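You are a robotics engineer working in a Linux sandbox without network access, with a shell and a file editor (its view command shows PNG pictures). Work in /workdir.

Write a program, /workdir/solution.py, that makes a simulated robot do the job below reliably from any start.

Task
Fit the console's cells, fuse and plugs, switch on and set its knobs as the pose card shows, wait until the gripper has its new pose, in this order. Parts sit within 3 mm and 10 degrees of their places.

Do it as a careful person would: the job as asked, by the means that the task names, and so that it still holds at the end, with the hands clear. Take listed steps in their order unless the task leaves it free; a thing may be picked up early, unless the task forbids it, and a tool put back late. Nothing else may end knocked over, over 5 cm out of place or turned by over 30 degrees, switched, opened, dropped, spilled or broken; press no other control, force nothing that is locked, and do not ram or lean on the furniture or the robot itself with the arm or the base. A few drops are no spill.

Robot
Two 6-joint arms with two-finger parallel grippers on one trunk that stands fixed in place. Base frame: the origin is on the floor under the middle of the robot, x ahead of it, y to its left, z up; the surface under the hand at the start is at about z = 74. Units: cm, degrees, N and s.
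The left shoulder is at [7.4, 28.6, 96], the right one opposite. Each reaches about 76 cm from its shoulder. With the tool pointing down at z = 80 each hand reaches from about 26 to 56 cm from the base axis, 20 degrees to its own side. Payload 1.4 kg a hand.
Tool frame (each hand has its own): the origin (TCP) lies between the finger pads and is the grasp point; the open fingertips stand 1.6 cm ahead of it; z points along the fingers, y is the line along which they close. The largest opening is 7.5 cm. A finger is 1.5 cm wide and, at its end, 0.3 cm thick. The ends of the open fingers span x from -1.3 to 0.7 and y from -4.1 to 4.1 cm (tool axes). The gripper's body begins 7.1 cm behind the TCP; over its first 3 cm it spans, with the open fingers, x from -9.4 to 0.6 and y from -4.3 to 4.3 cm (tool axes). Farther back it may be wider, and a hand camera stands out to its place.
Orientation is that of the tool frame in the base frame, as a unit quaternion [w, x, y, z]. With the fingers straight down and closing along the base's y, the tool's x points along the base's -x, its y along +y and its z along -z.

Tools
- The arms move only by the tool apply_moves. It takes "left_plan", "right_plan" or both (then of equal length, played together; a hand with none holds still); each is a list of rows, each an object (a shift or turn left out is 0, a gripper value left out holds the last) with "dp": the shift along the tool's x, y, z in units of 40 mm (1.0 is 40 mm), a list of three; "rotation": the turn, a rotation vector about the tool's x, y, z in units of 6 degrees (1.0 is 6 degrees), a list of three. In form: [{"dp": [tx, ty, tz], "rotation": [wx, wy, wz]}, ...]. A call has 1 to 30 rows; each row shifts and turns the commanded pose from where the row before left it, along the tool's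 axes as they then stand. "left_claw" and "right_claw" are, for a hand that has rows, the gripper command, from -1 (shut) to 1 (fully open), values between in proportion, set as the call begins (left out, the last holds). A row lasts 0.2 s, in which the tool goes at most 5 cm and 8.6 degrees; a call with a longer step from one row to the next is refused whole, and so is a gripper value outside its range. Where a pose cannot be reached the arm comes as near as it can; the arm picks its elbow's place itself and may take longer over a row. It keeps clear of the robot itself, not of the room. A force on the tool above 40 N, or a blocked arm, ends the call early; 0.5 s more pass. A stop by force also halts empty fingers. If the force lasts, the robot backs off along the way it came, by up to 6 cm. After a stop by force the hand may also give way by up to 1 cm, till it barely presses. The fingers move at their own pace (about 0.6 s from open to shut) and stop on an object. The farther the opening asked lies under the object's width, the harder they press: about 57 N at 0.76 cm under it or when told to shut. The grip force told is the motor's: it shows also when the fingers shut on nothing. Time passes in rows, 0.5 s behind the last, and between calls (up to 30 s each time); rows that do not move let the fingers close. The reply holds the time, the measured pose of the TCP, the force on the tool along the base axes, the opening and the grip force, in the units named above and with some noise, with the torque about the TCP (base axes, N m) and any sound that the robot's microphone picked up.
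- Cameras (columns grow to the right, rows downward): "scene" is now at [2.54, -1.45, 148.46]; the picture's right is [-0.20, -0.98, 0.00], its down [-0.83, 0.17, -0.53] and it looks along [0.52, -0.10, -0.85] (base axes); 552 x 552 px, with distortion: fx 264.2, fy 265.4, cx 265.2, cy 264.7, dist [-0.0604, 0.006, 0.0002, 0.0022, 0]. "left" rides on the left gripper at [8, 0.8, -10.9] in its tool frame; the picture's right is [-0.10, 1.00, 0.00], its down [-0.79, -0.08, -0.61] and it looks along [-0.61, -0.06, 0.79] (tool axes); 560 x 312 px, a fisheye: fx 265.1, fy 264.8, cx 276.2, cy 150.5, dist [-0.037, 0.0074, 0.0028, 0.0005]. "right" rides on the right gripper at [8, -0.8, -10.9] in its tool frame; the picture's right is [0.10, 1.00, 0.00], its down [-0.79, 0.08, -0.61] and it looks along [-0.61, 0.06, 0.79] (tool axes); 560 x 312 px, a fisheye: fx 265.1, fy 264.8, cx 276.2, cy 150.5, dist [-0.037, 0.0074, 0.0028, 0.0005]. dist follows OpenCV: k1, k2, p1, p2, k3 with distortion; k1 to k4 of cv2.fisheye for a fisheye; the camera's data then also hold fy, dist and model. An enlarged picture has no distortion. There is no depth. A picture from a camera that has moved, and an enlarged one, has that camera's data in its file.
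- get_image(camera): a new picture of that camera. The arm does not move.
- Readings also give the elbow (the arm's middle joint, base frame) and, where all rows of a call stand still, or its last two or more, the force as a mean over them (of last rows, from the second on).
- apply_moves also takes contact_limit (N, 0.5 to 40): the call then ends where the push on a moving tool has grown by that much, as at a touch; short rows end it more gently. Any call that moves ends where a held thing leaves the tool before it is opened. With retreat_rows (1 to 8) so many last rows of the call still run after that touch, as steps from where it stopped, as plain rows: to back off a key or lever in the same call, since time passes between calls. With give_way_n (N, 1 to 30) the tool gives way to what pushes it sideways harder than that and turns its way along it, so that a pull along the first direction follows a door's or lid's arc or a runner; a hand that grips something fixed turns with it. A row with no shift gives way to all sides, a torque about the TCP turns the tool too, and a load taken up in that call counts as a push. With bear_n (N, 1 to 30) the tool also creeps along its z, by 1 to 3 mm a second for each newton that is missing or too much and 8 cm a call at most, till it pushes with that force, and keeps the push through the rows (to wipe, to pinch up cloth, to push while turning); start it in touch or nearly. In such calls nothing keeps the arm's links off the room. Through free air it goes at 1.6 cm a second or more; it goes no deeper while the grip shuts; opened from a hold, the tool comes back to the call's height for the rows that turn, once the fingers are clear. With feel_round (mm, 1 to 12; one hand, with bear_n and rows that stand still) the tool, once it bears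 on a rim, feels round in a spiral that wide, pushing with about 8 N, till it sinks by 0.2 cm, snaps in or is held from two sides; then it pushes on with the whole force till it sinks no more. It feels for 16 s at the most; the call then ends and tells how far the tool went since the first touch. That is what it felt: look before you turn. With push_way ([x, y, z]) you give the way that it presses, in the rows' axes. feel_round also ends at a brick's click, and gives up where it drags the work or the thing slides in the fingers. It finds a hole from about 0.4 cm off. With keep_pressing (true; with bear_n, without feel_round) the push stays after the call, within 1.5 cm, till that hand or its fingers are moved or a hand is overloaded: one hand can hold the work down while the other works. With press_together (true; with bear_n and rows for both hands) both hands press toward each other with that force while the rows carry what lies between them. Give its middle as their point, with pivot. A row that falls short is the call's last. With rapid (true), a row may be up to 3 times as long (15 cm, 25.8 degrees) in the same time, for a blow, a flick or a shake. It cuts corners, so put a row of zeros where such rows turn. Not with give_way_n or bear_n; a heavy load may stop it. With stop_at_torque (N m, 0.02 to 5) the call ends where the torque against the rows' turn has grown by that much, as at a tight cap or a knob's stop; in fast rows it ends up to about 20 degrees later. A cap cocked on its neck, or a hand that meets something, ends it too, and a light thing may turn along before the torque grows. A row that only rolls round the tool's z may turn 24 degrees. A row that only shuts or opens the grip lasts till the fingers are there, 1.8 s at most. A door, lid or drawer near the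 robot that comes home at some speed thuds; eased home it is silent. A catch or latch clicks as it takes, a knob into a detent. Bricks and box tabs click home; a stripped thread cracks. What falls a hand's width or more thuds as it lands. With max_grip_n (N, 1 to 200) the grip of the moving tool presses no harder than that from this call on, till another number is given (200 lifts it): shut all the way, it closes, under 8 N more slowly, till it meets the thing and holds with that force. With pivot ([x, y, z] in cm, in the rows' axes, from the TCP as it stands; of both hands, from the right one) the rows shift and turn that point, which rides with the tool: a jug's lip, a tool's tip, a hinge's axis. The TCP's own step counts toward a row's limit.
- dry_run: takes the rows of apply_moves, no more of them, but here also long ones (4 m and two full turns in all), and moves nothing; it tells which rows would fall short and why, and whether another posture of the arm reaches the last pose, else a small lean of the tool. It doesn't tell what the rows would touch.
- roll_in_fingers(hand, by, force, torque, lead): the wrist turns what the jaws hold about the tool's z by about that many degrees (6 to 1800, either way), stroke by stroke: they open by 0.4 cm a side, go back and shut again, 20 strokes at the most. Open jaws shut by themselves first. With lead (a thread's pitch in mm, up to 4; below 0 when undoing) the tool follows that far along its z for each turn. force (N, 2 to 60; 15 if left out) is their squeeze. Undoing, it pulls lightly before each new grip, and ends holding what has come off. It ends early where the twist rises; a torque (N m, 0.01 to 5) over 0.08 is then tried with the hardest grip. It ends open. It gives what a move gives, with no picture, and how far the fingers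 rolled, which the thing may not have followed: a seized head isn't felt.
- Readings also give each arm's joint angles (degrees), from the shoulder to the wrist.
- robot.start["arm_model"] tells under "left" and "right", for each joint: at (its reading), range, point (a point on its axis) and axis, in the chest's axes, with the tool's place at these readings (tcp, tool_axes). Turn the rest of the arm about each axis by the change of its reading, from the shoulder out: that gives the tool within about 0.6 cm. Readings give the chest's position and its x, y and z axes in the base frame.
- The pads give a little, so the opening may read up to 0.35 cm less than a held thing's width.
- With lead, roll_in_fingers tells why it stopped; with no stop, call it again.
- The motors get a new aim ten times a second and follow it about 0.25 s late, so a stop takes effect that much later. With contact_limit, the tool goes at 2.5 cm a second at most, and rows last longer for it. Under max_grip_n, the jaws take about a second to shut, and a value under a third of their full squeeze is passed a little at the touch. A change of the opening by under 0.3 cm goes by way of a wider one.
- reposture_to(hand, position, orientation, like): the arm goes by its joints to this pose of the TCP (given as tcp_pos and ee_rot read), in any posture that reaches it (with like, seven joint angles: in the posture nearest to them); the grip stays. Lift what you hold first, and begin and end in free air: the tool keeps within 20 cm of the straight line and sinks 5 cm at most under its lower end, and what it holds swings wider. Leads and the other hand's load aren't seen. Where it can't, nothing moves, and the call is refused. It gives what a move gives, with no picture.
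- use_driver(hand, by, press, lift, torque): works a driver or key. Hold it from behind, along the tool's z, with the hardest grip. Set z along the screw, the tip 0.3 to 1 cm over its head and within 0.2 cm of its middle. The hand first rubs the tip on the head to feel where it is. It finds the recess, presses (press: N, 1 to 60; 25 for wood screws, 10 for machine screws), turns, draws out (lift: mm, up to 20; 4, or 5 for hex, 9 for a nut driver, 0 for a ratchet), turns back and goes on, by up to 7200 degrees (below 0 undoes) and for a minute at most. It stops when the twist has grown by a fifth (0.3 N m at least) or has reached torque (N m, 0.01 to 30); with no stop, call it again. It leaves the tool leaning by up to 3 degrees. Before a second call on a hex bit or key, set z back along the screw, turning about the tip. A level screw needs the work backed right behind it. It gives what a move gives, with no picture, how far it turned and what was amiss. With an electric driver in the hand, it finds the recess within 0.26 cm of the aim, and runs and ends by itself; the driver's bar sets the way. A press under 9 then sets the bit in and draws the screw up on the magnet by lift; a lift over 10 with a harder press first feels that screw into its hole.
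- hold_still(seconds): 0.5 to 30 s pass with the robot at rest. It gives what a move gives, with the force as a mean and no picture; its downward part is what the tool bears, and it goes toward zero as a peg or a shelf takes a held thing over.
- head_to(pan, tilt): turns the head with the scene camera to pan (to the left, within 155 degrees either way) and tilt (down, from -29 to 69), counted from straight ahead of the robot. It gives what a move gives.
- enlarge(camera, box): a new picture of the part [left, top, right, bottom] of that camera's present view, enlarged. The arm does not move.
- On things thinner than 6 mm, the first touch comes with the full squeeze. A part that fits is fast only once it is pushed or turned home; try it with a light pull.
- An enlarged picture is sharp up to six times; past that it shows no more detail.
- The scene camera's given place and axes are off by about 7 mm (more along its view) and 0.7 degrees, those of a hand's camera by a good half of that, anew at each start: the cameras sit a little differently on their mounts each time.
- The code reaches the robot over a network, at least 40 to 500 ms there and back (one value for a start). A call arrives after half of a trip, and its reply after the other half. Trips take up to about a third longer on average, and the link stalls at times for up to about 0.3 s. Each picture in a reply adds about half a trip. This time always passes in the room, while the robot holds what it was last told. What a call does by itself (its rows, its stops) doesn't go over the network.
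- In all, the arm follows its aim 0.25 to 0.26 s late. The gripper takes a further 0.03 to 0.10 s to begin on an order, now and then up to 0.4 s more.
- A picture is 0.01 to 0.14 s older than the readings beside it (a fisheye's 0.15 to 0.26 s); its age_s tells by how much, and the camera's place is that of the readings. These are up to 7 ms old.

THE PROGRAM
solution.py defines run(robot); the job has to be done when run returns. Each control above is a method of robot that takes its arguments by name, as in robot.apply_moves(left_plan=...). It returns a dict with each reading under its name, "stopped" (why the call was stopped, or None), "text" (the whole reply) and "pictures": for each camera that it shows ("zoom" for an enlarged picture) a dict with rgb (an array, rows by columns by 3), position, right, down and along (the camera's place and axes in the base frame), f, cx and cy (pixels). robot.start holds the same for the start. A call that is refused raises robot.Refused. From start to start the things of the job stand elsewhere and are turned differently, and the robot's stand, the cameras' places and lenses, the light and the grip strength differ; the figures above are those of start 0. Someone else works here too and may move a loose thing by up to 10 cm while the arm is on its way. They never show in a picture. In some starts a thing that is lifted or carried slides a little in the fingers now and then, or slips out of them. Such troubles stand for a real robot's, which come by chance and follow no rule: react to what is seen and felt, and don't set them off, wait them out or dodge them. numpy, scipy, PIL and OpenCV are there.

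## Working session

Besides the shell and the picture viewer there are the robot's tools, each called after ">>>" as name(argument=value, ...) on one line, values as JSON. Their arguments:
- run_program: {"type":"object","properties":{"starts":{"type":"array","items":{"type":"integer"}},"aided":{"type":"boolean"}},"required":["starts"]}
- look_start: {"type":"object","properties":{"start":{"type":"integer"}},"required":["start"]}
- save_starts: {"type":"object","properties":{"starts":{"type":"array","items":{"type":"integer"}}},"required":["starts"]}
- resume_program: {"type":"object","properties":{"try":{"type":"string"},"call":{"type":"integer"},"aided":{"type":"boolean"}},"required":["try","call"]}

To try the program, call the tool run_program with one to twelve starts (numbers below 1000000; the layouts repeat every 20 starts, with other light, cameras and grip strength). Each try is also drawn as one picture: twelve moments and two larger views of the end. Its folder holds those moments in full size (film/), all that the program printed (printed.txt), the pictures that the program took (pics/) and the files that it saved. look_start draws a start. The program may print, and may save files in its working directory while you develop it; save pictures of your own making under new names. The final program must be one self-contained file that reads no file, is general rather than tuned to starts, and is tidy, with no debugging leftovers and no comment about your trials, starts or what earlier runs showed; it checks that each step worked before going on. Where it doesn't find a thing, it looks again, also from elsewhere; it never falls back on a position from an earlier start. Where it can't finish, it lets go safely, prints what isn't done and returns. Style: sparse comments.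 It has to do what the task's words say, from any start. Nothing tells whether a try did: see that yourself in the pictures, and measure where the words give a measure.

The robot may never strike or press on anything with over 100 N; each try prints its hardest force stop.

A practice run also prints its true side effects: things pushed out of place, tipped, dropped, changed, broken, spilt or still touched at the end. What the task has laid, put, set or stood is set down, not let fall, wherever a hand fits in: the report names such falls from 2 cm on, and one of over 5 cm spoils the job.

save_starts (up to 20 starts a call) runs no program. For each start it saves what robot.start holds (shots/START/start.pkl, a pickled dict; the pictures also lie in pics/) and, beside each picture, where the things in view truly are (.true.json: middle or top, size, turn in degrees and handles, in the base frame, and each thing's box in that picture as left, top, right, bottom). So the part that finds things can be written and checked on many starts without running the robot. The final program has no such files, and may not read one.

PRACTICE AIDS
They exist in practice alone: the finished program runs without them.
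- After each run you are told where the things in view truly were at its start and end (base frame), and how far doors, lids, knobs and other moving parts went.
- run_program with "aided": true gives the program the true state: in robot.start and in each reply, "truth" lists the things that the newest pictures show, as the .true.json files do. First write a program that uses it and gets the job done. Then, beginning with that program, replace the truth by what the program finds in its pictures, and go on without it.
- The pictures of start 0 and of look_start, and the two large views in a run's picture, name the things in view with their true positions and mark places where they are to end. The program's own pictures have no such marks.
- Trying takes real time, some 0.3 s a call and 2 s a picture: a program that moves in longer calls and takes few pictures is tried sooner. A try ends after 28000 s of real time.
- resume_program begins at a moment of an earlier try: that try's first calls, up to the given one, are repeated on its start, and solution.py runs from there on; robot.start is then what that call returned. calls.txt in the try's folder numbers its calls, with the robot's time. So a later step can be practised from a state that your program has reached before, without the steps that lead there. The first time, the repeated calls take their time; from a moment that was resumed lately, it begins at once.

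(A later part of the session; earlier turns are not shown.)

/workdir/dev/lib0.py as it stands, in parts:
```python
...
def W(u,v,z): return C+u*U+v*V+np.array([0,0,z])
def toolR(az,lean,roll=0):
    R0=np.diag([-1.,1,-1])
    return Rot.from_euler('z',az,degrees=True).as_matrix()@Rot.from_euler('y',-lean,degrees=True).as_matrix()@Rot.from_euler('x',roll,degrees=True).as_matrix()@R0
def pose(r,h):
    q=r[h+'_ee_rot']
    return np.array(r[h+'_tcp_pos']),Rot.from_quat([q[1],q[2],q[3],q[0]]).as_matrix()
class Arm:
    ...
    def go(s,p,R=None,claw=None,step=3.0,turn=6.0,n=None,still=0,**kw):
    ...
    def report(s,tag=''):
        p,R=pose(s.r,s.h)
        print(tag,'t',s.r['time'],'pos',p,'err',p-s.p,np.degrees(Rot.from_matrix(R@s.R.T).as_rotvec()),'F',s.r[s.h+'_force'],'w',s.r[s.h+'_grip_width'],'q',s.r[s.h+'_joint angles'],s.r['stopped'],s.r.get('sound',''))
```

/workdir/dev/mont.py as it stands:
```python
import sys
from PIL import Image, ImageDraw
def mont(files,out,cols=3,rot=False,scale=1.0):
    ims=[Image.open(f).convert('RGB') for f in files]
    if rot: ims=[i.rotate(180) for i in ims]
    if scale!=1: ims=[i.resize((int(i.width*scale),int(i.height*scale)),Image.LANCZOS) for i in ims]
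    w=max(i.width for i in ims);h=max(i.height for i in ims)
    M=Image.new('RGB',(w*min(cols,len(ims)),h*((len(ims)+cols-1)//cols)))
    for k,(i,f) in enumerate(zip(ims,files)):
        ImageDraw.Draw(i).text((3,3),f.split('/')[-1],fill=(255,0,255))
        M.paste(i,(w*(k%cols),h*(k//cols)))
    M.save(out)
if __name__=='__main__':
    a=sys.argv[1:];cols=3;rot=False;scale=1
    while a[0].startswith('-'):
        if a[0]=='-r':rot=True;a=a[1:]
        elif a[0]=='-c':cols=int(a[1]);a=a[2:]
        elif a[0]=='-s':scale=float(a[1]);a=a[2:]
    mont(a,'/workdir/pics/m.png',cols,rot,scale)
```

View /workdir/pics/m1.png

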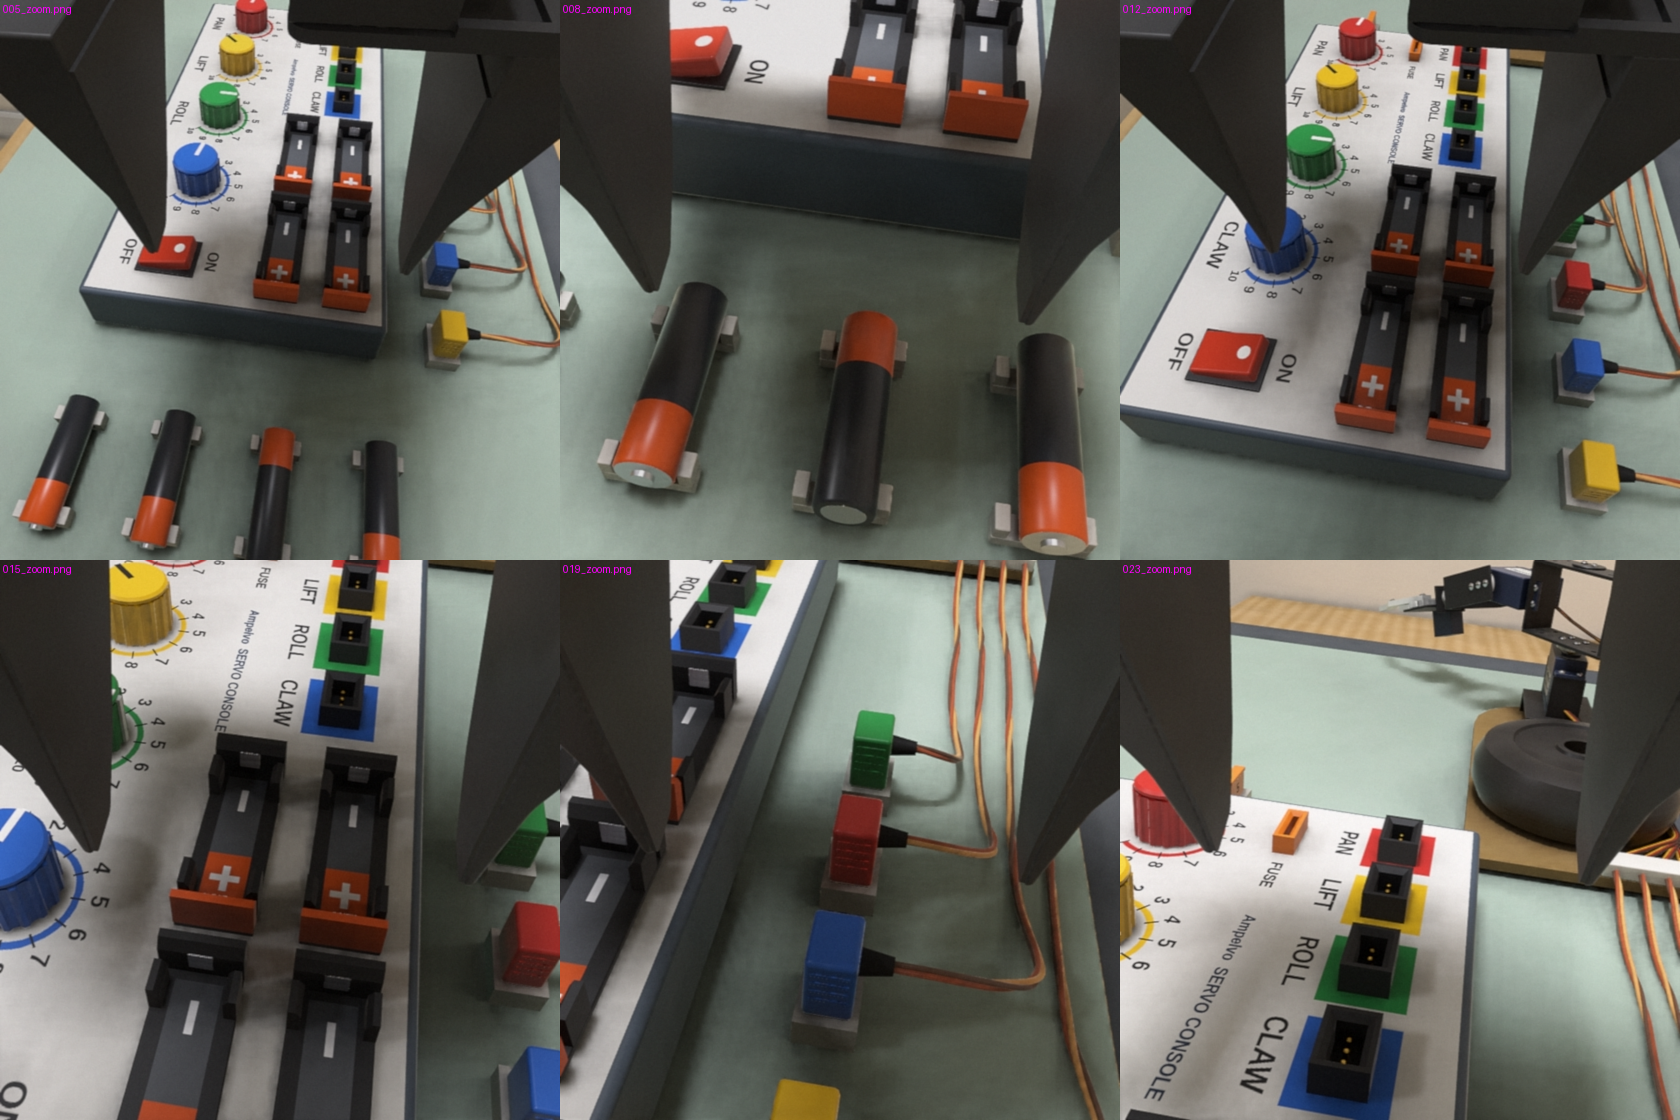

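View /workdir/pics/m.png

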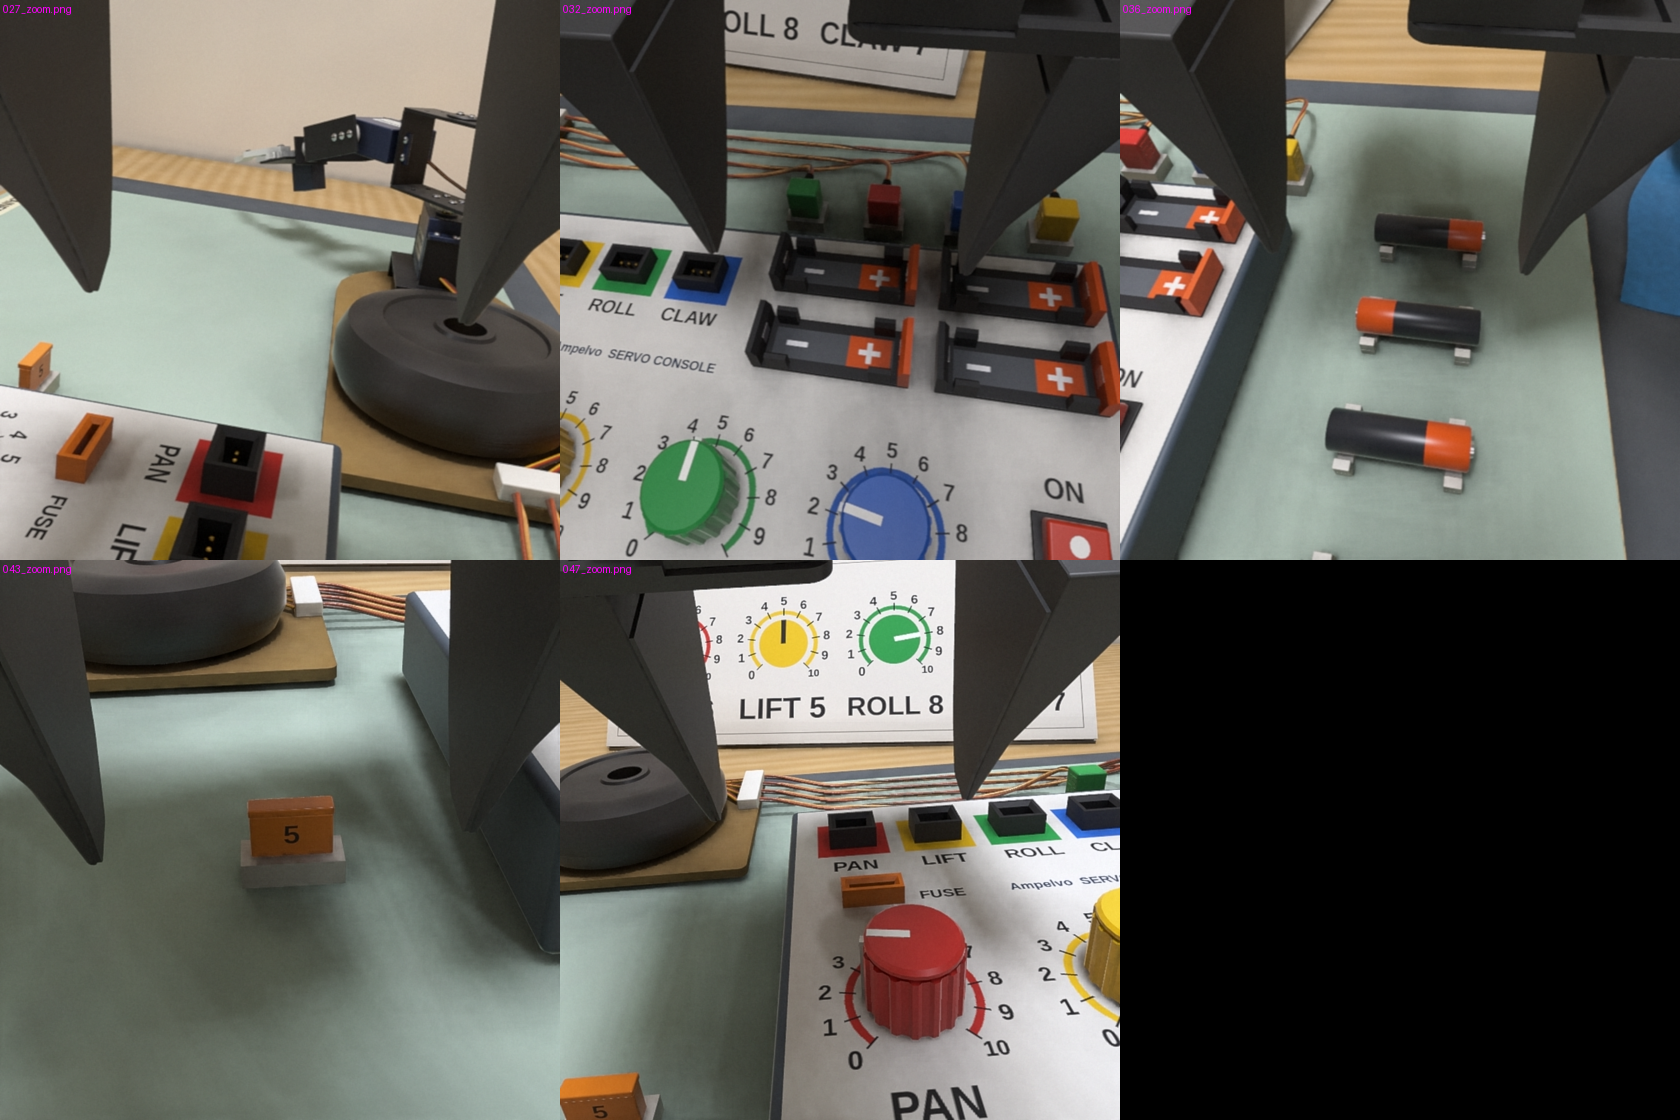

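```bash
cd /workdir
cat dev/lib0.py > solution.py; cat >> solution.py <<'EOF'
def run(robot):
    L=Arm(robot,'left');R=Arm(robot,'right')
    log=[]
    def zoom(cam,box,tag):
        r=robot.enlarge(camera=cam,box=box)
        log.append(dict(tag=tag,cam=cam,box=box,pic=r['pictures']['zoom'],L={k:v for k,v in L.r.items() if k not in('pictures','text')},R={k:v for k,v in R.r.items() if k not in('pictures','text')},cmd=dict(left=(L.p,L.R),right=(R.p,R.R))))
    WIDE=[120,0,432,312];MID=[166,0,386,220]
    def aim(A,pt,size,tag):
        p,Rm=pose(A.r,A.h);s=1 if A.h=='left' else -1
        c=p+Rm@np.array([8,.8*s,-10.9]);ax=np.array([[-.1*s,1,0],[-.79,-.08*s,-.61],[-.61,-.06*s,.79]])
        d=ax@Rm.T@(pt-c);r=np.hypot(d[0],d[1]);th=np.arctan2(r,d[2])
        x,y=276+265*th*d[0]/r,150+265*th*d[1]/r
        y=min(max(y,size/2),312-size/2)
        zoom(A.h,[int(x-size/2),int(y-size/2),int(x+size/2),int(y+size/2)],tag)
    L.go(np.array([27,31,98.]));R.go(np.array([31,-42,98.]))
    robot.head_to(pan=-7,tilt=56)
    for b in ([195,190,335,330],[205,205,295,295],[245,235,335,325],[270,230,360,320]): zoom('scene',b,'scene')
    views=[((12,2,88),45,0,None),((6,2,88),45,0,None),((0,2,88),45,10,None),((-6,1,86),45,25,None),((-10,5,86),45,33,None),
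           ((6,0,86),-45,0,W(5,2,79)),((10,4,86),-45,0,W(11,2,79)),((0,4,86),-45,5,W(-2.4,5.3,79)),((0,2,86),135,0,W(-2.4,5.3,79)),((5,2,86),135,0,W(5,5,79)),
           ((5,8,84),135,0,W(5,10.9,77)),((9,12,84),-45,0,W(9.4,10.9,77)),((7,10.9,84),45,5,W(9.4,10.9,77)),((7,10.9,84),10,15,W(9.4,10.9,77)),((11,8,84),90,10,W(13.6,10.9,77)),
           ((9,2,85),10,0,W(11,2,79)),((9,2,85),90,0,W(11,2,79)),((18,0,84),45,0,W(21.5,-1.4,76)),((21.5,0,83),-45,0,W(21.5,-1.4,76))]
    for p,az,lean,t in views:
        R.go(W(*p),toolR(az,lean),still=3);R.report()
        zoom('right',WIDE,'wide')
        if t is not None: aim(R,t,110,'near')
    R.go(np.array([31,-42,98.]),toolR(0,0))
    views=[((-12,0,90),-45,30,None),((-12,4,85),-45,35,W(-12.3,2.5,79)),((-6,4,86),-45,35,W(-7,5,79)),((-11,-3,86),-45,25,None),((0,0,88),-45,20,None),((-8,-2,88),-90,25,W(-12.3,2.5,79)),((-12,-2,86),0,30,W(-12.3,2.5,79)),((-19.5,-4,82),-10,27,W(-19.5,-4,76)),((-19.5,-4,82),-45,27,W(-19.5,-4,76)),((-17,-4,86),-45,25,None)]
    for p,az,lean,t in views:
        L.go(W(*p),toolR(az,lean),still=3);L.report()
        zoom('left',WIDE,'wide')
        if t is not None: aim(L,t,110,'near')
    L.go(W(2,-9,92),toolR(-45,20));R.go(W(2,0,92),toolR(45,20),claw=-0.6)
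    L.go(L.p,claw=1,still=1)
    aim(L,W(2,0,93),140,'finger');zoom('right',[186,40,366,220],'finger')
    R.go(R.p,claw=-1,still=5);aim(L,W(2,0,92),110,'finger');zoom('right',[186,40,366,220],'finger')
    pickle.dump(dict(log=log,model=robot.start['arm_model']),open('log.pkl','wb'))
EOF
```

```text
(no output)
```

>>> run_program(starts=[0])

```text
start 0: the program crashed; ended at 67 s after 49 calls; force stops 1, the hardest at 40 N; side effects: none; picture: runs/005_start0/film.png
truly, at the start (base frame, cm): console cell middle [39.3, -26.6, 76.0], turned -135.0 degrees; console cell middle [36.1, -23.4, 76.0], turned 45.0 degrees; console cell middle [32.9, -20.2, 76.0], turned -135.0 degrees; console cell middle [29.8, -17.0, 76.0], turned -135.0 degrees; console fuse middle [60.1, 10.6, 75.9], turned -135.0 degrees; red servo plug middle [53.1, -17.3, 76.4], turned -135.0 degrees; yellow servo plug middle [47.2, -23.3, 76.4], turned -135.0 degrees; green servo plug middle [56.1, -14.4, 76.4], turned -135.0 degrees; blue servo plug middle [50.1, -20.3, 76.4], turned -135.0 degrees; trainer arm middle [77.9, 5.5, 77.9], turned 45.0 degrees; console switch middle [38.0, -12.1, 78.7], turned to -12.0 degrees (shut -12.0, open 12.0); claw dial middle [41.9, -8.4, 79.4], turned to 54.0 degrees (shut 0.0, open 270.0); roll dial middle [46.2, -4.2, 79.4], turned to 135.0 degrees (shut 0.0, open 270.0); lift dial middle [50.4, 0.1, 79.4], turned to 0.0 degrees (shut 0.0, open 270.0); servo console middle [49.1, -6.0, 77.3], turned -135.0 degrees; blue wiping cloth middle [34.4, -46.8, 75.4], its own corners [[35.5, -63.6, 74.1], [49.1, -50.3, 74.1], [32.1, -31.7, 74.1], [20.5, -42.4, 74.1]], 45% lying open
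truly, at the end (base frame, cm): console cell middle [39.3, -26.6, 76.0], turned -135.0 degrees; console cell middle [36.1, -23.4, 76.0], turned 45.0 degrees; console cell middle [32.9, -20.2, 76.0], turned -135.0 degrees; console cell middle [29.8, -17.0, 76.0], turned -135.0 degrees; console fuse middle [60.1, 10.6, 75.9], turned -135.0 degrees; red servo plug middle [53.1, -17.3, 76.4], turned -135.0 degrees; yellow servo plug middle [47.2, -23.3, 76.4], turned -135.0 degrees; green servo plug middle [56.1, -14.4, 76.4], turned -135.0 degrees; blue servo plug middle [50.1, -20.3, 76.4], turned -135.0 degrees; trainer arm middle [77.9, 5.5, 77.9], turned 45.0 degrees; roll dial middle [46.2, -4.2, 79.4], turned to 149.9 degrees (shut 0.0, open 270.0); lift dial middle [50.4, 0.1, 79.4], turned to 0.0 degrees (shut 0.0, open 270.0); servo console middle [49.1, -6.0, 77.3], turned -135.0 degrees; claw dial middle [41.9, -8.4, 79.4], turned to 53.9 degrees (shut 0.0, open 270.0); pan dial middle [54.7, 4.3, 79.4], turned to 54.0 degrees (shut 0.0, open 270.0); trainer project board middle [56.9, 1.8, 74.9], turned -135.0 degrees
truly, parts that move: console switch turns from -12 (shut) to 12 (open) degrees: -12 at the start, -12 to -12 on the way, -12 at the end; claw dial turns from 0 (shut) to 270 (open) degrees: 54 at the start, 53.9 to 54 on the way, 53.9 at the end; roll dial turns from 0 (shut) to 270 (open) degrees: 135 at the start, 135 to 149.9 on the way, 149.9 at the end; lift dial turns from 0 (shut) to 270 (open) degrees: 0 at the start, 0 to 0 on the way, 0 at the end; pan dial turns from 0 (shut) to 270 (open) degrees: 54 at the start, 54 to 54 on the way, 54 at the end
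 w 7.49 q [22.0, 45.4, 0.0, 69.9, 65.3, 90.7, 66.5] None 
 t 31.4 pos [ 44.88 -15.88  85.44] err [ 0.02  0.02 -0.56] [-0.86  0.61 -0.03] F [1.5, 0.2, 0.2] w 7.49 q [14.9, 41.0, 0.0, 77.5, 62.2, 90.6, 60.0] None 
 t 34.9 pos [51.25 -9.21 84.36] err [-0.68 -0.38 -1.64] [-0.61  3.15  0.32] F [2.7, 1.5, -0.6] w 7.49 q [21.4, 72.7, 0.0, 20.2, 88.2, 94.0, 66.0] None 
 t 38.9 pos [52.52 -8.68 87.54] err [ 2.01 -1.27  1.54] [   9.75   -3.48 -171.61] F [-0.5, -0.8, 0.7] w 7.49 q [21.8, 71.0, 0.0, 15.9, 87.6, 94.1, 58.4] None 
 t 41.6 pos [51.82 -8.85 85.99] err [ 4.84  2.1  -0.01] [   5.82   -4.83 -171.46] F [-0.9, -0.1, -0.5] w 7.49 q [21.9, 72.2, 0.0, 17.1, 88.0, 94.2, 58.4] None 
 t 44.5 pos [48.23 -5.72 84.42] err [-2.99  9.47  0.42] [   8.25   -3.42 -171.07] F [-4.1, -2.3, 0.8] w 7.49 q [26.7, 55.3, 0.0, 53.6, 66.8, 94.3, 62.9] stopped in row 5 (right hand): the force on the tool passed its limit at 40 N (the readings are from after the stop); the commanded pose is now the measured one 
 t 50.0 pos [47.84 -4.62 82.59] err [-3.38 16.23 -1.41] [ -1.71  -4.13 -44.25] F [1.7, 1.1, -0.8] w 7.49 q [28.1, 48.9, 0.0, 69.9, 59.8, 94.2, 117.3] None 
 t 56.0 pos [49.37 -3.77 81.91] err [-2.49 14.89 -2.09] [ -2.28  -3.42 -44.9 ] F [1.7, 1.0, -2.1] w 7.49 q [30.8, 77.1, 0.0, 16.6, 81.8, 96.5, 30.4] None 
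 t 60.1 pos [50.94 -3.19 84.55] err [-0.92 15.47  0.55] [  1.89  -7.05 -44.46] F [-2.9, -3.6, 1.9] w 7.49 q [32.4, 56.3, 0.0, 51.5, 60.5, 108.3, 65.5] None 
 t 65.6 pos [45.96 -0.77 82.9 ] err [-1.02 18.67 -1.1 ] [ -1.15  -5.09 -44.86] F [-0.7, -1.0, 0.2] w 7.49 q [38.1, 56.5, 0.0, 54.8, 57.3, 93.6, -7.8] None 
Traceback (most recent call last):
  File "solution.py", line 60, in run
    if t is not None: aim(R,t,110,'near')
                      ~~~^^^^^^^^^^^^^^^^
  File "solution.py", line 49, in aim
    zoom(A.h,[int(x-size/2),int(y-size/2),int(x+size/2),int(y+size/2)],tag)
    ~~~~^^^^^^^^^^^^^^^^^^^^^^^^^^^^^^^^^^^^^^^^^^^^^^^^^^^^^^^^^^^^^^^^^^^
  File "solution.py", line 40, in zoom
    r=robot.enlarge(camera=cam,box=box)
Refused: -3 is not a number from 0 to 560
```

```bash
cd /workdir; cat > dev/lib0.py <<'EOF'
import numpy as np, pickle, json, cv2
from scipy.spatial.transform import Rotation as Rot
np.set_printoptions(precision=2,suppress=True,linewidth=160)
U=np.array([-1,-1,0])/2**.5;V=np.array([1,-1,0])/2**.5;C=np.array([49.1,-6.0,0])
def W(u,v,z): return C+u*U+v*V+np.array([0,0,z])
def rot(v): return cv2.Rodrigues(np.asarray(v,float))[0]
def rotvec(R): return Rot.from_matrix(R[:3,:3]).as_rotvec()
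def frame(R=None,p=(0,0,0)):
    T=np.eye(4);T[:3,3]=p
    if R is not None:T[:3,:3]=R
    return T
inv=np.linalg.inv
def toolR(az,lean,roll=0):
    return rot([0,0,np.radians(az)])@rot([0,-np.radians(lean),0])@rot([np.radians(roll),0,0])@np.diag([-1.,1,-1])
def TT(p,az,lean): return frame(toolR(az,lean),W(*p))
J=[0,1,3,4,5,6]
class Kin:
    def __init__(s,m):
        s.at=np.radians(m['at'])[J];s.lim=np.radians(m['range'])[J]
        s.axis=np.array(m['axis'])[J];s.axis/=np.linalg.norm(s.axis,axis=1)[:,None]
        s.point=np.array(m['point'])[J]+[0,0,96]
        s.T0=frame(Rot.from_matrix(np.array(m['tool_axes']).T).as_matrix(),np.array(m['tcp'])+[0,0,96])
    def fk(s,q,jac=False):
        T=np.eye(4);ax=[];pt=[]
        for a,p,d in zip(s.axis,s.point,q-s.at):
            ax.append(T[:3,:3]@a);pt.append(T[:3,:3]@p+T[:3,3])
            R=rot(a*d);T=T@frame(R,p-R@p)
        T=T@s.T0
        if not jac:return T
        ax=np.array(ax);return T,np.r_[np.cross(ax,T[:3,3]-np.array(pt)).T,ax.T]
    def ik(s,T,q0=None,margin=2):
        lo,hi=s.lim[:,0]+np.radians(margin),s.lim[:,1]-np.radians(margin)
        for q in ([q0] if q0 is not None else [])+[np.radians([20,50,60,60,90,j]) for j in (0,90,-90)]:
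            for _ in range(60):
                F,Jm=s.fk(q,True);e=np.r_[T[:3,3]-F[:3,3],20*rotvec(T[:3,:3]@F[:3,:3].T)];Jm[3:]*=20
                if np.abs(e).max()<1e-4:return q
                d=np.linalg.solve(Jm.T@Jm+0.05*np.eye(6),Jm.T@e)
                q=np.clip(q+d*min(1,0.4/np.abs(d).max()),lo,hi)
def pose(r,h):
    q=r[h+'_ee_rot']
    return frame(Rot.from_quat([q[1],q[2],q[3],q[0]]).as_matrix(),r[h+'_tcp_pos'])
class Arm(Kin):
    def __init__(s,robot,h):
        Kin.__init__(s,robot.start['arm_model'][h])
        s.robot=robot;s.h=h;s.r=robot.start
        s.T=pose(robot.start,h);s.q=s.ik(s.T,s.at,0)
    def send(s,Ts,claw=None,**kw):
        for i in range(0,len(Ts),30):
            rows=[]
            for T in Ts[i:i+30]:
                D=inv(s.T)@T;s.T=T
                rows.append({'dp':(D[:3,3]/4).tolist(),'rotation':(np.degrees(rotvec(D))/6).tolist()})
            a={s.h+'_plan':rows}
            if claw is not None:a[s.h+'_claw']=claw
            s.r=s.robot.apply_moves(**a,**kw)
            if s.r['stopped']:
                print('STOP',s.r['stopped']);s.T=pose(s.r,s.h);break
        s.q=s.ik(s.T,s.q,-1)
        return s.r
    def go(s,T,claw=None,still=0,lift=0,**kw):
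        q=s.ik(T,s.q)
        if q is None: print('UNREACHABLE');return None
        n=int(max(1,np.linalg.norm(T[:3,3]-s.T[:3,3])/2.5,np.degrees(np.abs(q-s.q).max())/4))+1
        Ts=[s.fk(s.q+(q-s.q)*k/n) for k in range(1,n+1)]
        return s.send(Ts+[Ts[-1]]*still,claw,**kw)
    def report(s,tag=''):
        T=pose(s.r,s.h)
        print(tag,'t',s.r['time'],'err',T[:3,3]-s.T[:3,3],'dq',np.degrees(s.ik(T,s.q,-2)-s.q),'F',s.r[s.h+'_force'],'w',s.r[s.h+'_grip_width'],s.r['stopped'] or '',s.r.get('sound',''))
EOF
cat dev/lib0.py > solution.py; cat >> solution.py <<'EOF'
def run(robot):
    L=Arm(robot,'left');R=Arm(robot,'right')
    log=[];fr=[]
    cl=lambda r:{k:v for k,v in r.items() if k not in('pictures','text')}
    def zoom(cam,box,tag):
        r=robot.enlarge(camera=cam,box=box)
        log.append(dict(tag=tag,cam=cam,box=box,pic=r['pictures']['zoom'],left=cl(L.r),right=cl(R.r),cmd=dict(left=L.q,right=R.q)))
    WIDE=[120,0,432,312];MID=[166,0,386,220]
    def aim(A,pt,size,tag):
        T=pose(A.r,A.h);p,Rm=T[:3,3],T[:3,:3];s=1 if A.h=='left' else -1
        c=p+Rm@np.array([8,.8*s,-10.9]);ax=np.array([[-.1*s,1,0],[-.79,-.08*s,-.61],[-.61,-.06*s,.79]])
        d=ax@Rm.T@(pt-c);r=np.hypot(d[0],d[1]);th=np.arctan2(r,d[2])
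        x,y=276+265*th*d[0]/r,150+265*th*d[1]/r
        y=min(max(y,size/2),312-size/2);x=min(max(x,size/2),560-size/2)
        zoom(A.h,[int(x-size/2),int(y-size/2),int(x+size/2),int(y+size/2)],tag)
    L.go(frame(toolR(0,0),[27,31,98.]));R.go(frame(toolR(0,0),[31,-42,98.]))
    robot.head_to(pan=-7,tilt=56)
    for b in ([195,190,335,330],[205,205,295,295],[245,235,335,325],[270,230,360,320]): zoom('scene',b,'scene')
    views=[((12,2,88),45,0,None),((6,2,88),45,0,None),((0,2,88),45,12,None),((-6,1,86),45,25,None),((-10,5,86),45,33,None),((4,2,90),30,10,None),
           ((6,0,86),-45,0,W(5,2,79)),((10,4,86),-45,0,W(11,2,79)),((0,4,86),-45,15,W(-2.4,5.3,79)),((6,2,88),45,0,None),((0,2,86),135,0,W(-2.4,5.3,79)),((5,2,86),135,0,W(5,5,79)),
           ((5,8,84),135,0,W(5,10.9,77)),((9,8,88),45,0,None),((9,12,84),-45,0,W(9.4,10.9,77)),((7,10.9,84),45,5,W(9.4,10.9,77)),((7,10.9,84),10,15,W(9.4,10.9,77)),((11,8,84),90,10,W(13.6,10.9,77)),
           ((9,2,85),10,0,W(11,2,79)),((9,2,85),90,0,W(11,2,79)),((18,0,84),45,0,W(21.5,-1.4,76)),((21.5,0,83),-45,0,W(21.5,-1.4,76))]
    for p,az,lean,t in views:
        if R.go(TT(p,az,lean),still=3) is None: continue
        R.report()
        zoom('right',WIDE,'wide')
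        if t is not None: aim(R,t,110,'near')
    R.go(frame(toolR(0,0),[31,-42,98.]))
    views=[((-12,0,90),-45,35,None),((-12,4,85),-45,37,W(-12.3,2.5,79)),((-6,4,86),-45,38,W(-7,5,79)),((-11,-3,86),-45,25,None),((0,0,88),-45,25,None),((-8,-2,88),-90,25,W(-12.3,2.5,79)),((-12,-2,86),0,30,W(-12.3,2.5,79)),((-19.5,-4,82),-10,27,W(-19.5,-4,76)),((-19.5,-4,82),-45,27,W(-19.5,-4,76)),((-17,-4,86),-45,25,None)]
    for p,az,lean,t in views:
        if L.go(TT(p,az,lean),still=3) is None: continue
        L.report()
        zoom('left',WIDE,'wide')
        if t is not None: aim(L,t,110,'near')
    L.go(TT((2,-10,92),-45,20));R.go(TT((2,0,92),45,20),claw=-0.6)
    aim(L,W(2,0,93),140,'finger');zoom('right',[186,40,366,220],'finger')
    R.go(R.T,claw=-1,still=5);aim(L,W(2,0,92),110,'finger');zoom('right',[186,40,366,220],'finger')
    L.go(frame(toolR(0,0),[27,31,98.]))
    R.go(TT((-9,5,88),45,36));q0=R.q.copy()
    for a in [0.15*k for k in list(range(1,9))+list(range(7,-9,-1))+list(range(-7,1))]:
        R.send([R.fk(q0+np.radians(a))]*2)
        fr.append((R.q,cl(R.r)))
        print(round(a,2),np.degrees(R.ik(pose(R.r,'right'),q0,-2)-q0),R.r['right_force'])
    pickle.dump(dict(log=log,fr=fr,model=robot.start['arm_model']),open('log.pkl','wb'))
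EOF
```

```text
(no output)
```

>>> run_program(starts=[0])

```text
start 0: the program ran to its end; ended at 224 s after 130 calls; force stops 0; side effects: none; picture: runs/006_start0/film.png
truly, at the start (base frame, cm): console cell middle [39.3, -26.6, 76.0], turned -135.0 degrees; console cell middle [36.1, -23.4, 76.0], turned 45.0 degrees; console cell middle [32.9, -20.2, 76.0], turned -135.0 degrees; console cell middle [29.8, -17.0, 76.0], turned -135.0 degrees; console fuse middle [60.1, 10.6, 75.9], turned -135.0 degrees; red servo plug middle [53.1, -17.3, 76.4], turned -135.0 degrees; yellow servo plug middle [47.2, -23.3, 76.4], turned -135.0 degrees; green servo plug middle [56.1, -14.4, 76.4], turned -135.0 degrees; blue servo plug middle [50.1, -20.3, 76.4], turned -135.0 degrees; trainer arm middle [77.9, 5.5, 77.9], turned 45.0 degrees; console switch middle [38.0, -12.1, 78.7], turned to -12.0 degrees (shut -12.0, open 12.0); claw dial middle [41.9, -8.4, 79.4], turned to 54.0 degrees (shut 0.0, open 270.0); roll dial middle [46.2, -4.2, 79.4], turned to 135.0 degrees (shut 0.0, open 270.0); lift dial middle [50.4, 0.1, 79.4], turned to 0.0 degrees (shut 0.0, open 270.0); servo console middle [49.1, -6.0, 77.3], turned -135.0 degrees; blue wiping cloth middle [34.4, -46.8, 75.4], its own corners [[35.5, -63.6, 74.1], [49.1, -50.3, 74.1], [32.1, -31.7, 74.1], [20.5, -42.4, 74.1]], 45% lying open
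truly, at the end (base frame, cm): console cell middle [39.3, -26.6, 76.0], turned -135.0 degrees; console cell middle [36.1, -23.4, 76.0], turned 45.0 degrees; console cell middle [32.9, -20.2, 76.0], turned -135.0 degrees; console cell middle [29.8, -17.0, 76.0], turned -135.0 degrees; console fuse middle [60.1, 10.6, 75.9], turned -135.0 degrees; red servo plug middle [53.1, -17.3, 76.4], turned -135.0 degrees; yellow servo plug middle [47.2, -23.3, 76.4], turned -135.0 degrees; green servo plug middle [56.1, -14.4, 76.4], turned -135.0 degrees; blue servo plug middle [50.1, -20.3, 76.4], turned -135.0 degrees; trainer arm middle [77.9, 5.5, 77.9], turned 45.0 degrees; lift dial middle [50.4, 0.1, 79.4], turned to 0.0 degrees (shut 0.0, open 270.0); pan dial middle [54.7, 4.3, 79.4], turned to 54.0 degrees (shut 0.0, open 270.0); roll servo lead middle [64.0, -10.3, 75.5]; pan servo lead middle [62.9, -12.7, 75.5]; servo console middle [49.1, -6.0, 77.3], turned -135.0 degrees; roll dial middle [46.2, -4.2, 79.4], turned to 135.0 degrees (shut 0.0, open 270.0)
truly, parts that move: console switch turns from -12 (shut) to 12 (open) degrees: -12 at the start, -12 to -12 on the way, -12 at the end; claw dial turns from 0 (shut) to 270 (open) degrees: 54 at the start, 54 to 54 on the way, 54 at the end; roll dial turns from 0 (shut) to 270 (open) degrees: 135 at the start, 135 to 135 on the way, 135 at the end; lift dial turns from 0 (shut) to 270 (open) degrees: 0 at the start, 0 to 0 on the way, 0 at the end; pan dial turns from 0 (shut) to 270 (open) degrees: 54 at the start, 54 to 54 on the way, 54 at the end
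8  0.65 -0.25  0.08  0.63] F [0.0, 1.2, -1.5] w 7.49  
 t 146.4 err [0.17 0.04 0.56] dq [-0.24 -0.68  0.19 -0.2  -0.4  -0.22] F [-1.7, 1.5, -1.1] w 7.49  
UNREACHABLE
 t 150.3 err [-0.4  -0.11 -0.94] dq [ 0.3   1.05 -0.21  0.46 -0.1  -0.45] F [1.8, -1.2, -0.5] w 7.49  
 t 154.0 err [-0.07 -0.06  0.55] dq [ 0.16 -0.94  0.66 -0.05  0.42  0.48] F [-2.4, 0.1, 0.0] w 7.49  
 t 158.5 err [ 0.08 -0.11  0.55] dq [ 0.15 -0.86  0.57 -0.41  0.34  0.36] F [-2.9, 0.6, -0.2] w 7.49  
 t 161.8 err [-0.05  0.18 -0.57] dq [-0.27  0.02  1.19 -0.82 -0.47 -0.26] F [-1.6, 1.3, -1.5] w 7.49  
0.15 [-1.98 -3.25  4.05 -0.19  0.82 -0.14] [0.0, 0.5, 0.1]
0.3 [-1.89 -2.92  3.94 -0.17  0.87 -0.05] [-2.2, -0.9, -1.8]
0.45 [-1.85 -3.04  4.46 -0.58  0.9  -0.01] [0.6, 0.7, 0.9]
0.6 [-1.85 -2.88  4.44 -0.34  0.75 -0.08] [-0.4, -0.8, 0.5]
0.75 [-1.73 -2.54  4.48 -0.03  0.87 -0.13] [-0.8, -0.2, 1.3]
0.9 [-1.68 -2.32  4.46  0.13  0.89 -0.08] [-1.1, 0.4, 0.3]
1.05 [-1.49 -1.74  4.32  0.64  1.26  0.3 ] [-1.2, -0.8, -0.4]
1.2 [-1.35 -1.75  4.29  0.75  1.17  0.3 ] [0.1, -0.3, 0.2]
1.05 [-1.37 -1.64  4.27  1.02  1.15  0.3 ] [0.7, 0.5, 0.1]
0.9 [-1.41 -1.56  4.14  1.08  1.13  0.27] [-0.9, -0.5, 1.0]
0.75 [-1.5  -1.57  4.13  0.51  1.14  0.3 ] [0.0, 0.1, -0.3]
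0.6 [-1.57 -1.66  4.34  0.04  1.16  0.37] [1.3, -0.2, 0.2]
0.45 [-1.68 -1.59  4.29 -0.09  0.91  0.04] [-1.1, -0.2, 0.2]
0.3 [-1.76 -1.48  3.83  0.16  0.76  0.01] [-1.0, 0.1, -0.6]
0.15 [-1.81 -1.61  3.93 -0.04  0.6  -0.13] [2.4, 1.5, -0.5]
0.0 [-1.95 -1.53  3.72 -0.39  0.56 -0.14] [0.4, 0.3, 0.5]
-0.15 [-2.04 -1.45  3.37 -0.23  0.55 -0.1 ] [-0.9, -0.7, -0.6]
-0.3 [-2.32 -1.49  3.31 -0.41  0.3  -0.7 ] [0.6, 0.5, 0.0]
-0.45 [-2.45 -1.56  2.62 -0.26  0.2  -0.56] [4.0, 1.7, 0.3]
-0.6 [-2.62 -1.53  2.55 -0.29  0.04 -0.93] [1.4, 0.5, -0.8]
-0.75 [-2.81 -1.62  2.18 -0.2  -0.31 -1.07] [2.9, 1.8, 0.4]
-0.9 [-2.94 -2.28  2.68 -1.33 -0.36 -1.16] [1.9, 0.7, -0.6]
-1.05 [-3.07 -2.03  2.09 -0.94 -0.47 -1.38] [3.3, 1.2, 0.4]
-1.2 [-3.14 -2.16  1.97 -0.81 -0.47 -1.32] [-0.2, 0.1, -0.2]
-1.05 [-3.14 -2.51  2.71 -1.82 -0.49 -1.34] [2.4, 1.2, 0.0]
-0.9 [-3.12 -2.48  2.68 -1.71 -0.48 -1.33] [2.3, 0.7, -0.3]
-0.75 [-3.11 -2.3   2.2  -0.66 -0.5  -1.43] [1.8, 1.0, 0.0]
-0.6 [-2.95 -2.3   2.25 -0.24 -0.44 -1.4 ] [-1.1, -0.7, -0.9]
-0.45 [-2.89 -2.26  2.32 -0.52 -0.34 -1.13] [-2.0, -1.5, 0.2]
-0.3 [-2.85 -2.41  2.62 -0.68 -0.32 -1.09] [-0.1, 0.9, 0.2]
-0.15 [-2.74 -2.78  3.9  -1.22 -0.29 -1.1 ] [1.3, 0.3, 0.1]
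0.0 [-2.51 -2.58  3.66 -0.87  0.03 -0.7 ] [1.3, 0.7, 1.4]
```

```bash
cd /workdir; head -34 runs/006_start0/printed.txt | cut -c1-150; ls runs/006_start0; python3 dev/mont.py -r -c 4 -s 0.8 $(ls runs/006_start0/pics/*zoom.png | tail -n 4)
```

```text
 t 14.0 err [-0.08 -0.03  0.4 ] dq [-0.02 -0.52 -0.1   0.5  -0.11 -0.2 ] F [-1.3, -1.5, -0.2] w 7.49  
 t 17.5 err [-0.   -0.17  0.31] dq [-0.21 -0.81  0.72 -0.26 -0.09 -0.24] F [-0.7, -1.2, -0.5] w 7.49  
 t 20.3 err [-0.04 -0.46  0.38] dq [-0.25 -0.74  0.53  0.34  0.52 -0.24] F [-2.2, -0.7, -0.7] w 7.49  
 t 23.5 err [ 0.4  -0.22  0.87] dq [-0.16 -0.42 -1.01  0.62  0.68 -0.35] F [0.2, -0.7, 0.3] w 7.49  
 t 26.7 err [0.15 0.26 0.56] dq [ 0.26 -0.78  0.61 -0.87  0.41  0.26] F [1.4, 1.2, -0.3] w 7.49  
 t 30.5 err [-0.12  0.08 -0.75] dq [ 0.1   0.87  0.19 -0.25 -0.21 -0.25] F [0.9, 1.1, 0.2] w 7.49  
 t 36.2 err [-0.11  0.32 -0.51] dq [ 0.37  0.91 -0.34 -0.16 -0.24 -0.43] F [2.1, 1.1, 0.9] w 7.49  
 t 39.7 err [-0.04  0.36 -0.38] dq [ 0.37  1.03 -0.76  0.41 -0.24  0.55] F [1.6, 1.1, -0.9] w 7.49  
 t 44.2 err [-0.12 -0.09  0.46] dq [-0.16 -1.44  1.7  -0.74 -0.37 -0.14] F [-2.4, -2.0, -1.1] w 7.49  
 t 51.2 err [ 0.17 -0.1  -0.61] dq [-0.14  1.   -0.38 -0.25  0.32  0.45] F [2.3, 1.2, 0.7] w 7.49  
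 t 57.8 err [ 0.33 -0.25  0.81] dq [-0.37 -0.76 -0.36  0.16  0.16  0.53] F [0.0, -0.1, -0.4] w 7.49  
 t 61.9 err [-0.13  0.1  -0.55] dq [ 0.32  0.81 -0.07 -0.12  0.32  0.35] F [1.1, 1.0, -0.9] w 7.49  
 t 65.1 err [-0.41 -0.07  0.17] dq [ 0.25 -0.73  0.94  0.12  0.32  0.43] F [-1.6, -0.3, 0.7] w 7.49  
 t 72.3 err [-0.02  0.09  0.3 ] dq [ 0.22 -0.6   0.37 -0.12  0.09 -0.69] F [-2.3, -1.2, -0.7] w 7.49  
 t 78.4 err [0.12 0.1  0.56] dq [ 0.14 -0.75  0.03 -0.05  0.04 -0.34] F [-0.4, 0.1, 0.7] w 7.49  
 t 85.3 err [ 0.   -0.41  0.28] dq [-0.34 -0.74  0.77 -0.28  0.52  0.45] F [-1.0, -1.0, 0.2] w 7.49  
 t 89.9 err [-0.18  0.24 -0.76] dq [ 0.29  1.14 -0.3   0.07 -0.23 -0.43] F [1.8, 1.4, 0.0] w 7.49  
 t 96.5 err [ 0.28 -0.27 -0.5 ] dq [-0.25  0.81 -0.14 -0.78  0.57  0.56] F [2.1, -0.4, 0.0] w 7.49  
 t 103.8 err [ 0.02 -0.18  0.21] dq [-0.4  -0.8   0.86 -0.58 -0.56 -0.72] F [-1.5, -0.8, -0.4] w 7.49  
 t 110.3 err [ 0.02 -0.14 -0.46] dq [-0.26  1.04 -0.64  0.36 -0.13  0.39] F [1.4, -0.1, -0.4] w 7.49  
 t 115.1 err [-0.06  0.06 -0.26] dq [ 0.19  0.97 -0.65  0.6  -0.01 -0.46] F [1.0, 0.7, 0.2] w 7.49  
 t 121.8 err [-0.09  0.06 -0.23] dq [ 0.17  0.66 -0.23  0.08 -0.05 -0.53] F [1.5, 0.3, 0.6] w 7.49  
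 t 133.0 err [-0.38  0.4   0.3 ] dq [-0.06 -1.57  2.09 -0.27  0.63  0.57] F [-2.5, 2.0, -0.5] w 7.49  
 t 135.9 err [0.34 0.49 0.47] dq [-0.43 -1.37  1.9  -1.24  0.31 -0.46] F [-0.8, 0.6, 0.5] w 7.49  
 t 139.6 err [-0.14  0.41 -1.17] dq [-0.29  0.91  0.35  0.08 -0.24 -0.28] F [2.3, -1.6, -0.6] w 7.49  
 t 143.3 err [-0.41 -0.13 -0.87] dq [ 0.29  0.58  0.65 -0.25  0.08  0.63] F [0.0, 1.2, -1.5] w 7.49  
 t 146.4 err [0.17 0.04 0.56] dq [-0.24 -0.68  0.19 -0.2  -0.4  -0.22] F [-1.7, 1.5, -1.1] w 7.49  
UNREACHABLE
 t 150.3 err [-0.4  -0.11 -0.94] dq [ 0.3   1.05 -0.21  0.46 -0.1  -0.45] F [1.8, -1.2, -0.5] w 7.49  
 t 154.0 err [-0.07 -0.06  0.55] dq [ 0.16 -0.94  0.66 -0.05  0.42  0.48] F [-2.4, 0.1, 0.0] w 7.49  
 t 158.5 err [ 0.08 -0.11  0.55] dq [ 0.15 -0.86  0.57 -0.41  0.34  0.36] F [-2.9, 0.6, -0.2] w 7.49  
 t 161.8 err [-0.05  0.18 -0.57] dq [-0.27  0.02  1.19 -0.82 -0.47 -0.26] F [-1.6, 1.3, -1.5] w 7.49  
0.15 [-1.98 -3.25  4.05 -0.19  0.82 -0.14] [0.0, 0.5, 0.1]
0.3 [-1.89 -2.92  3.94 -0.17  0.87 -0.05] [-2.2, -0.9, -1.8]
calls.txt
film
film.png
log.pkl
pics
printed.txt
solution.py
```

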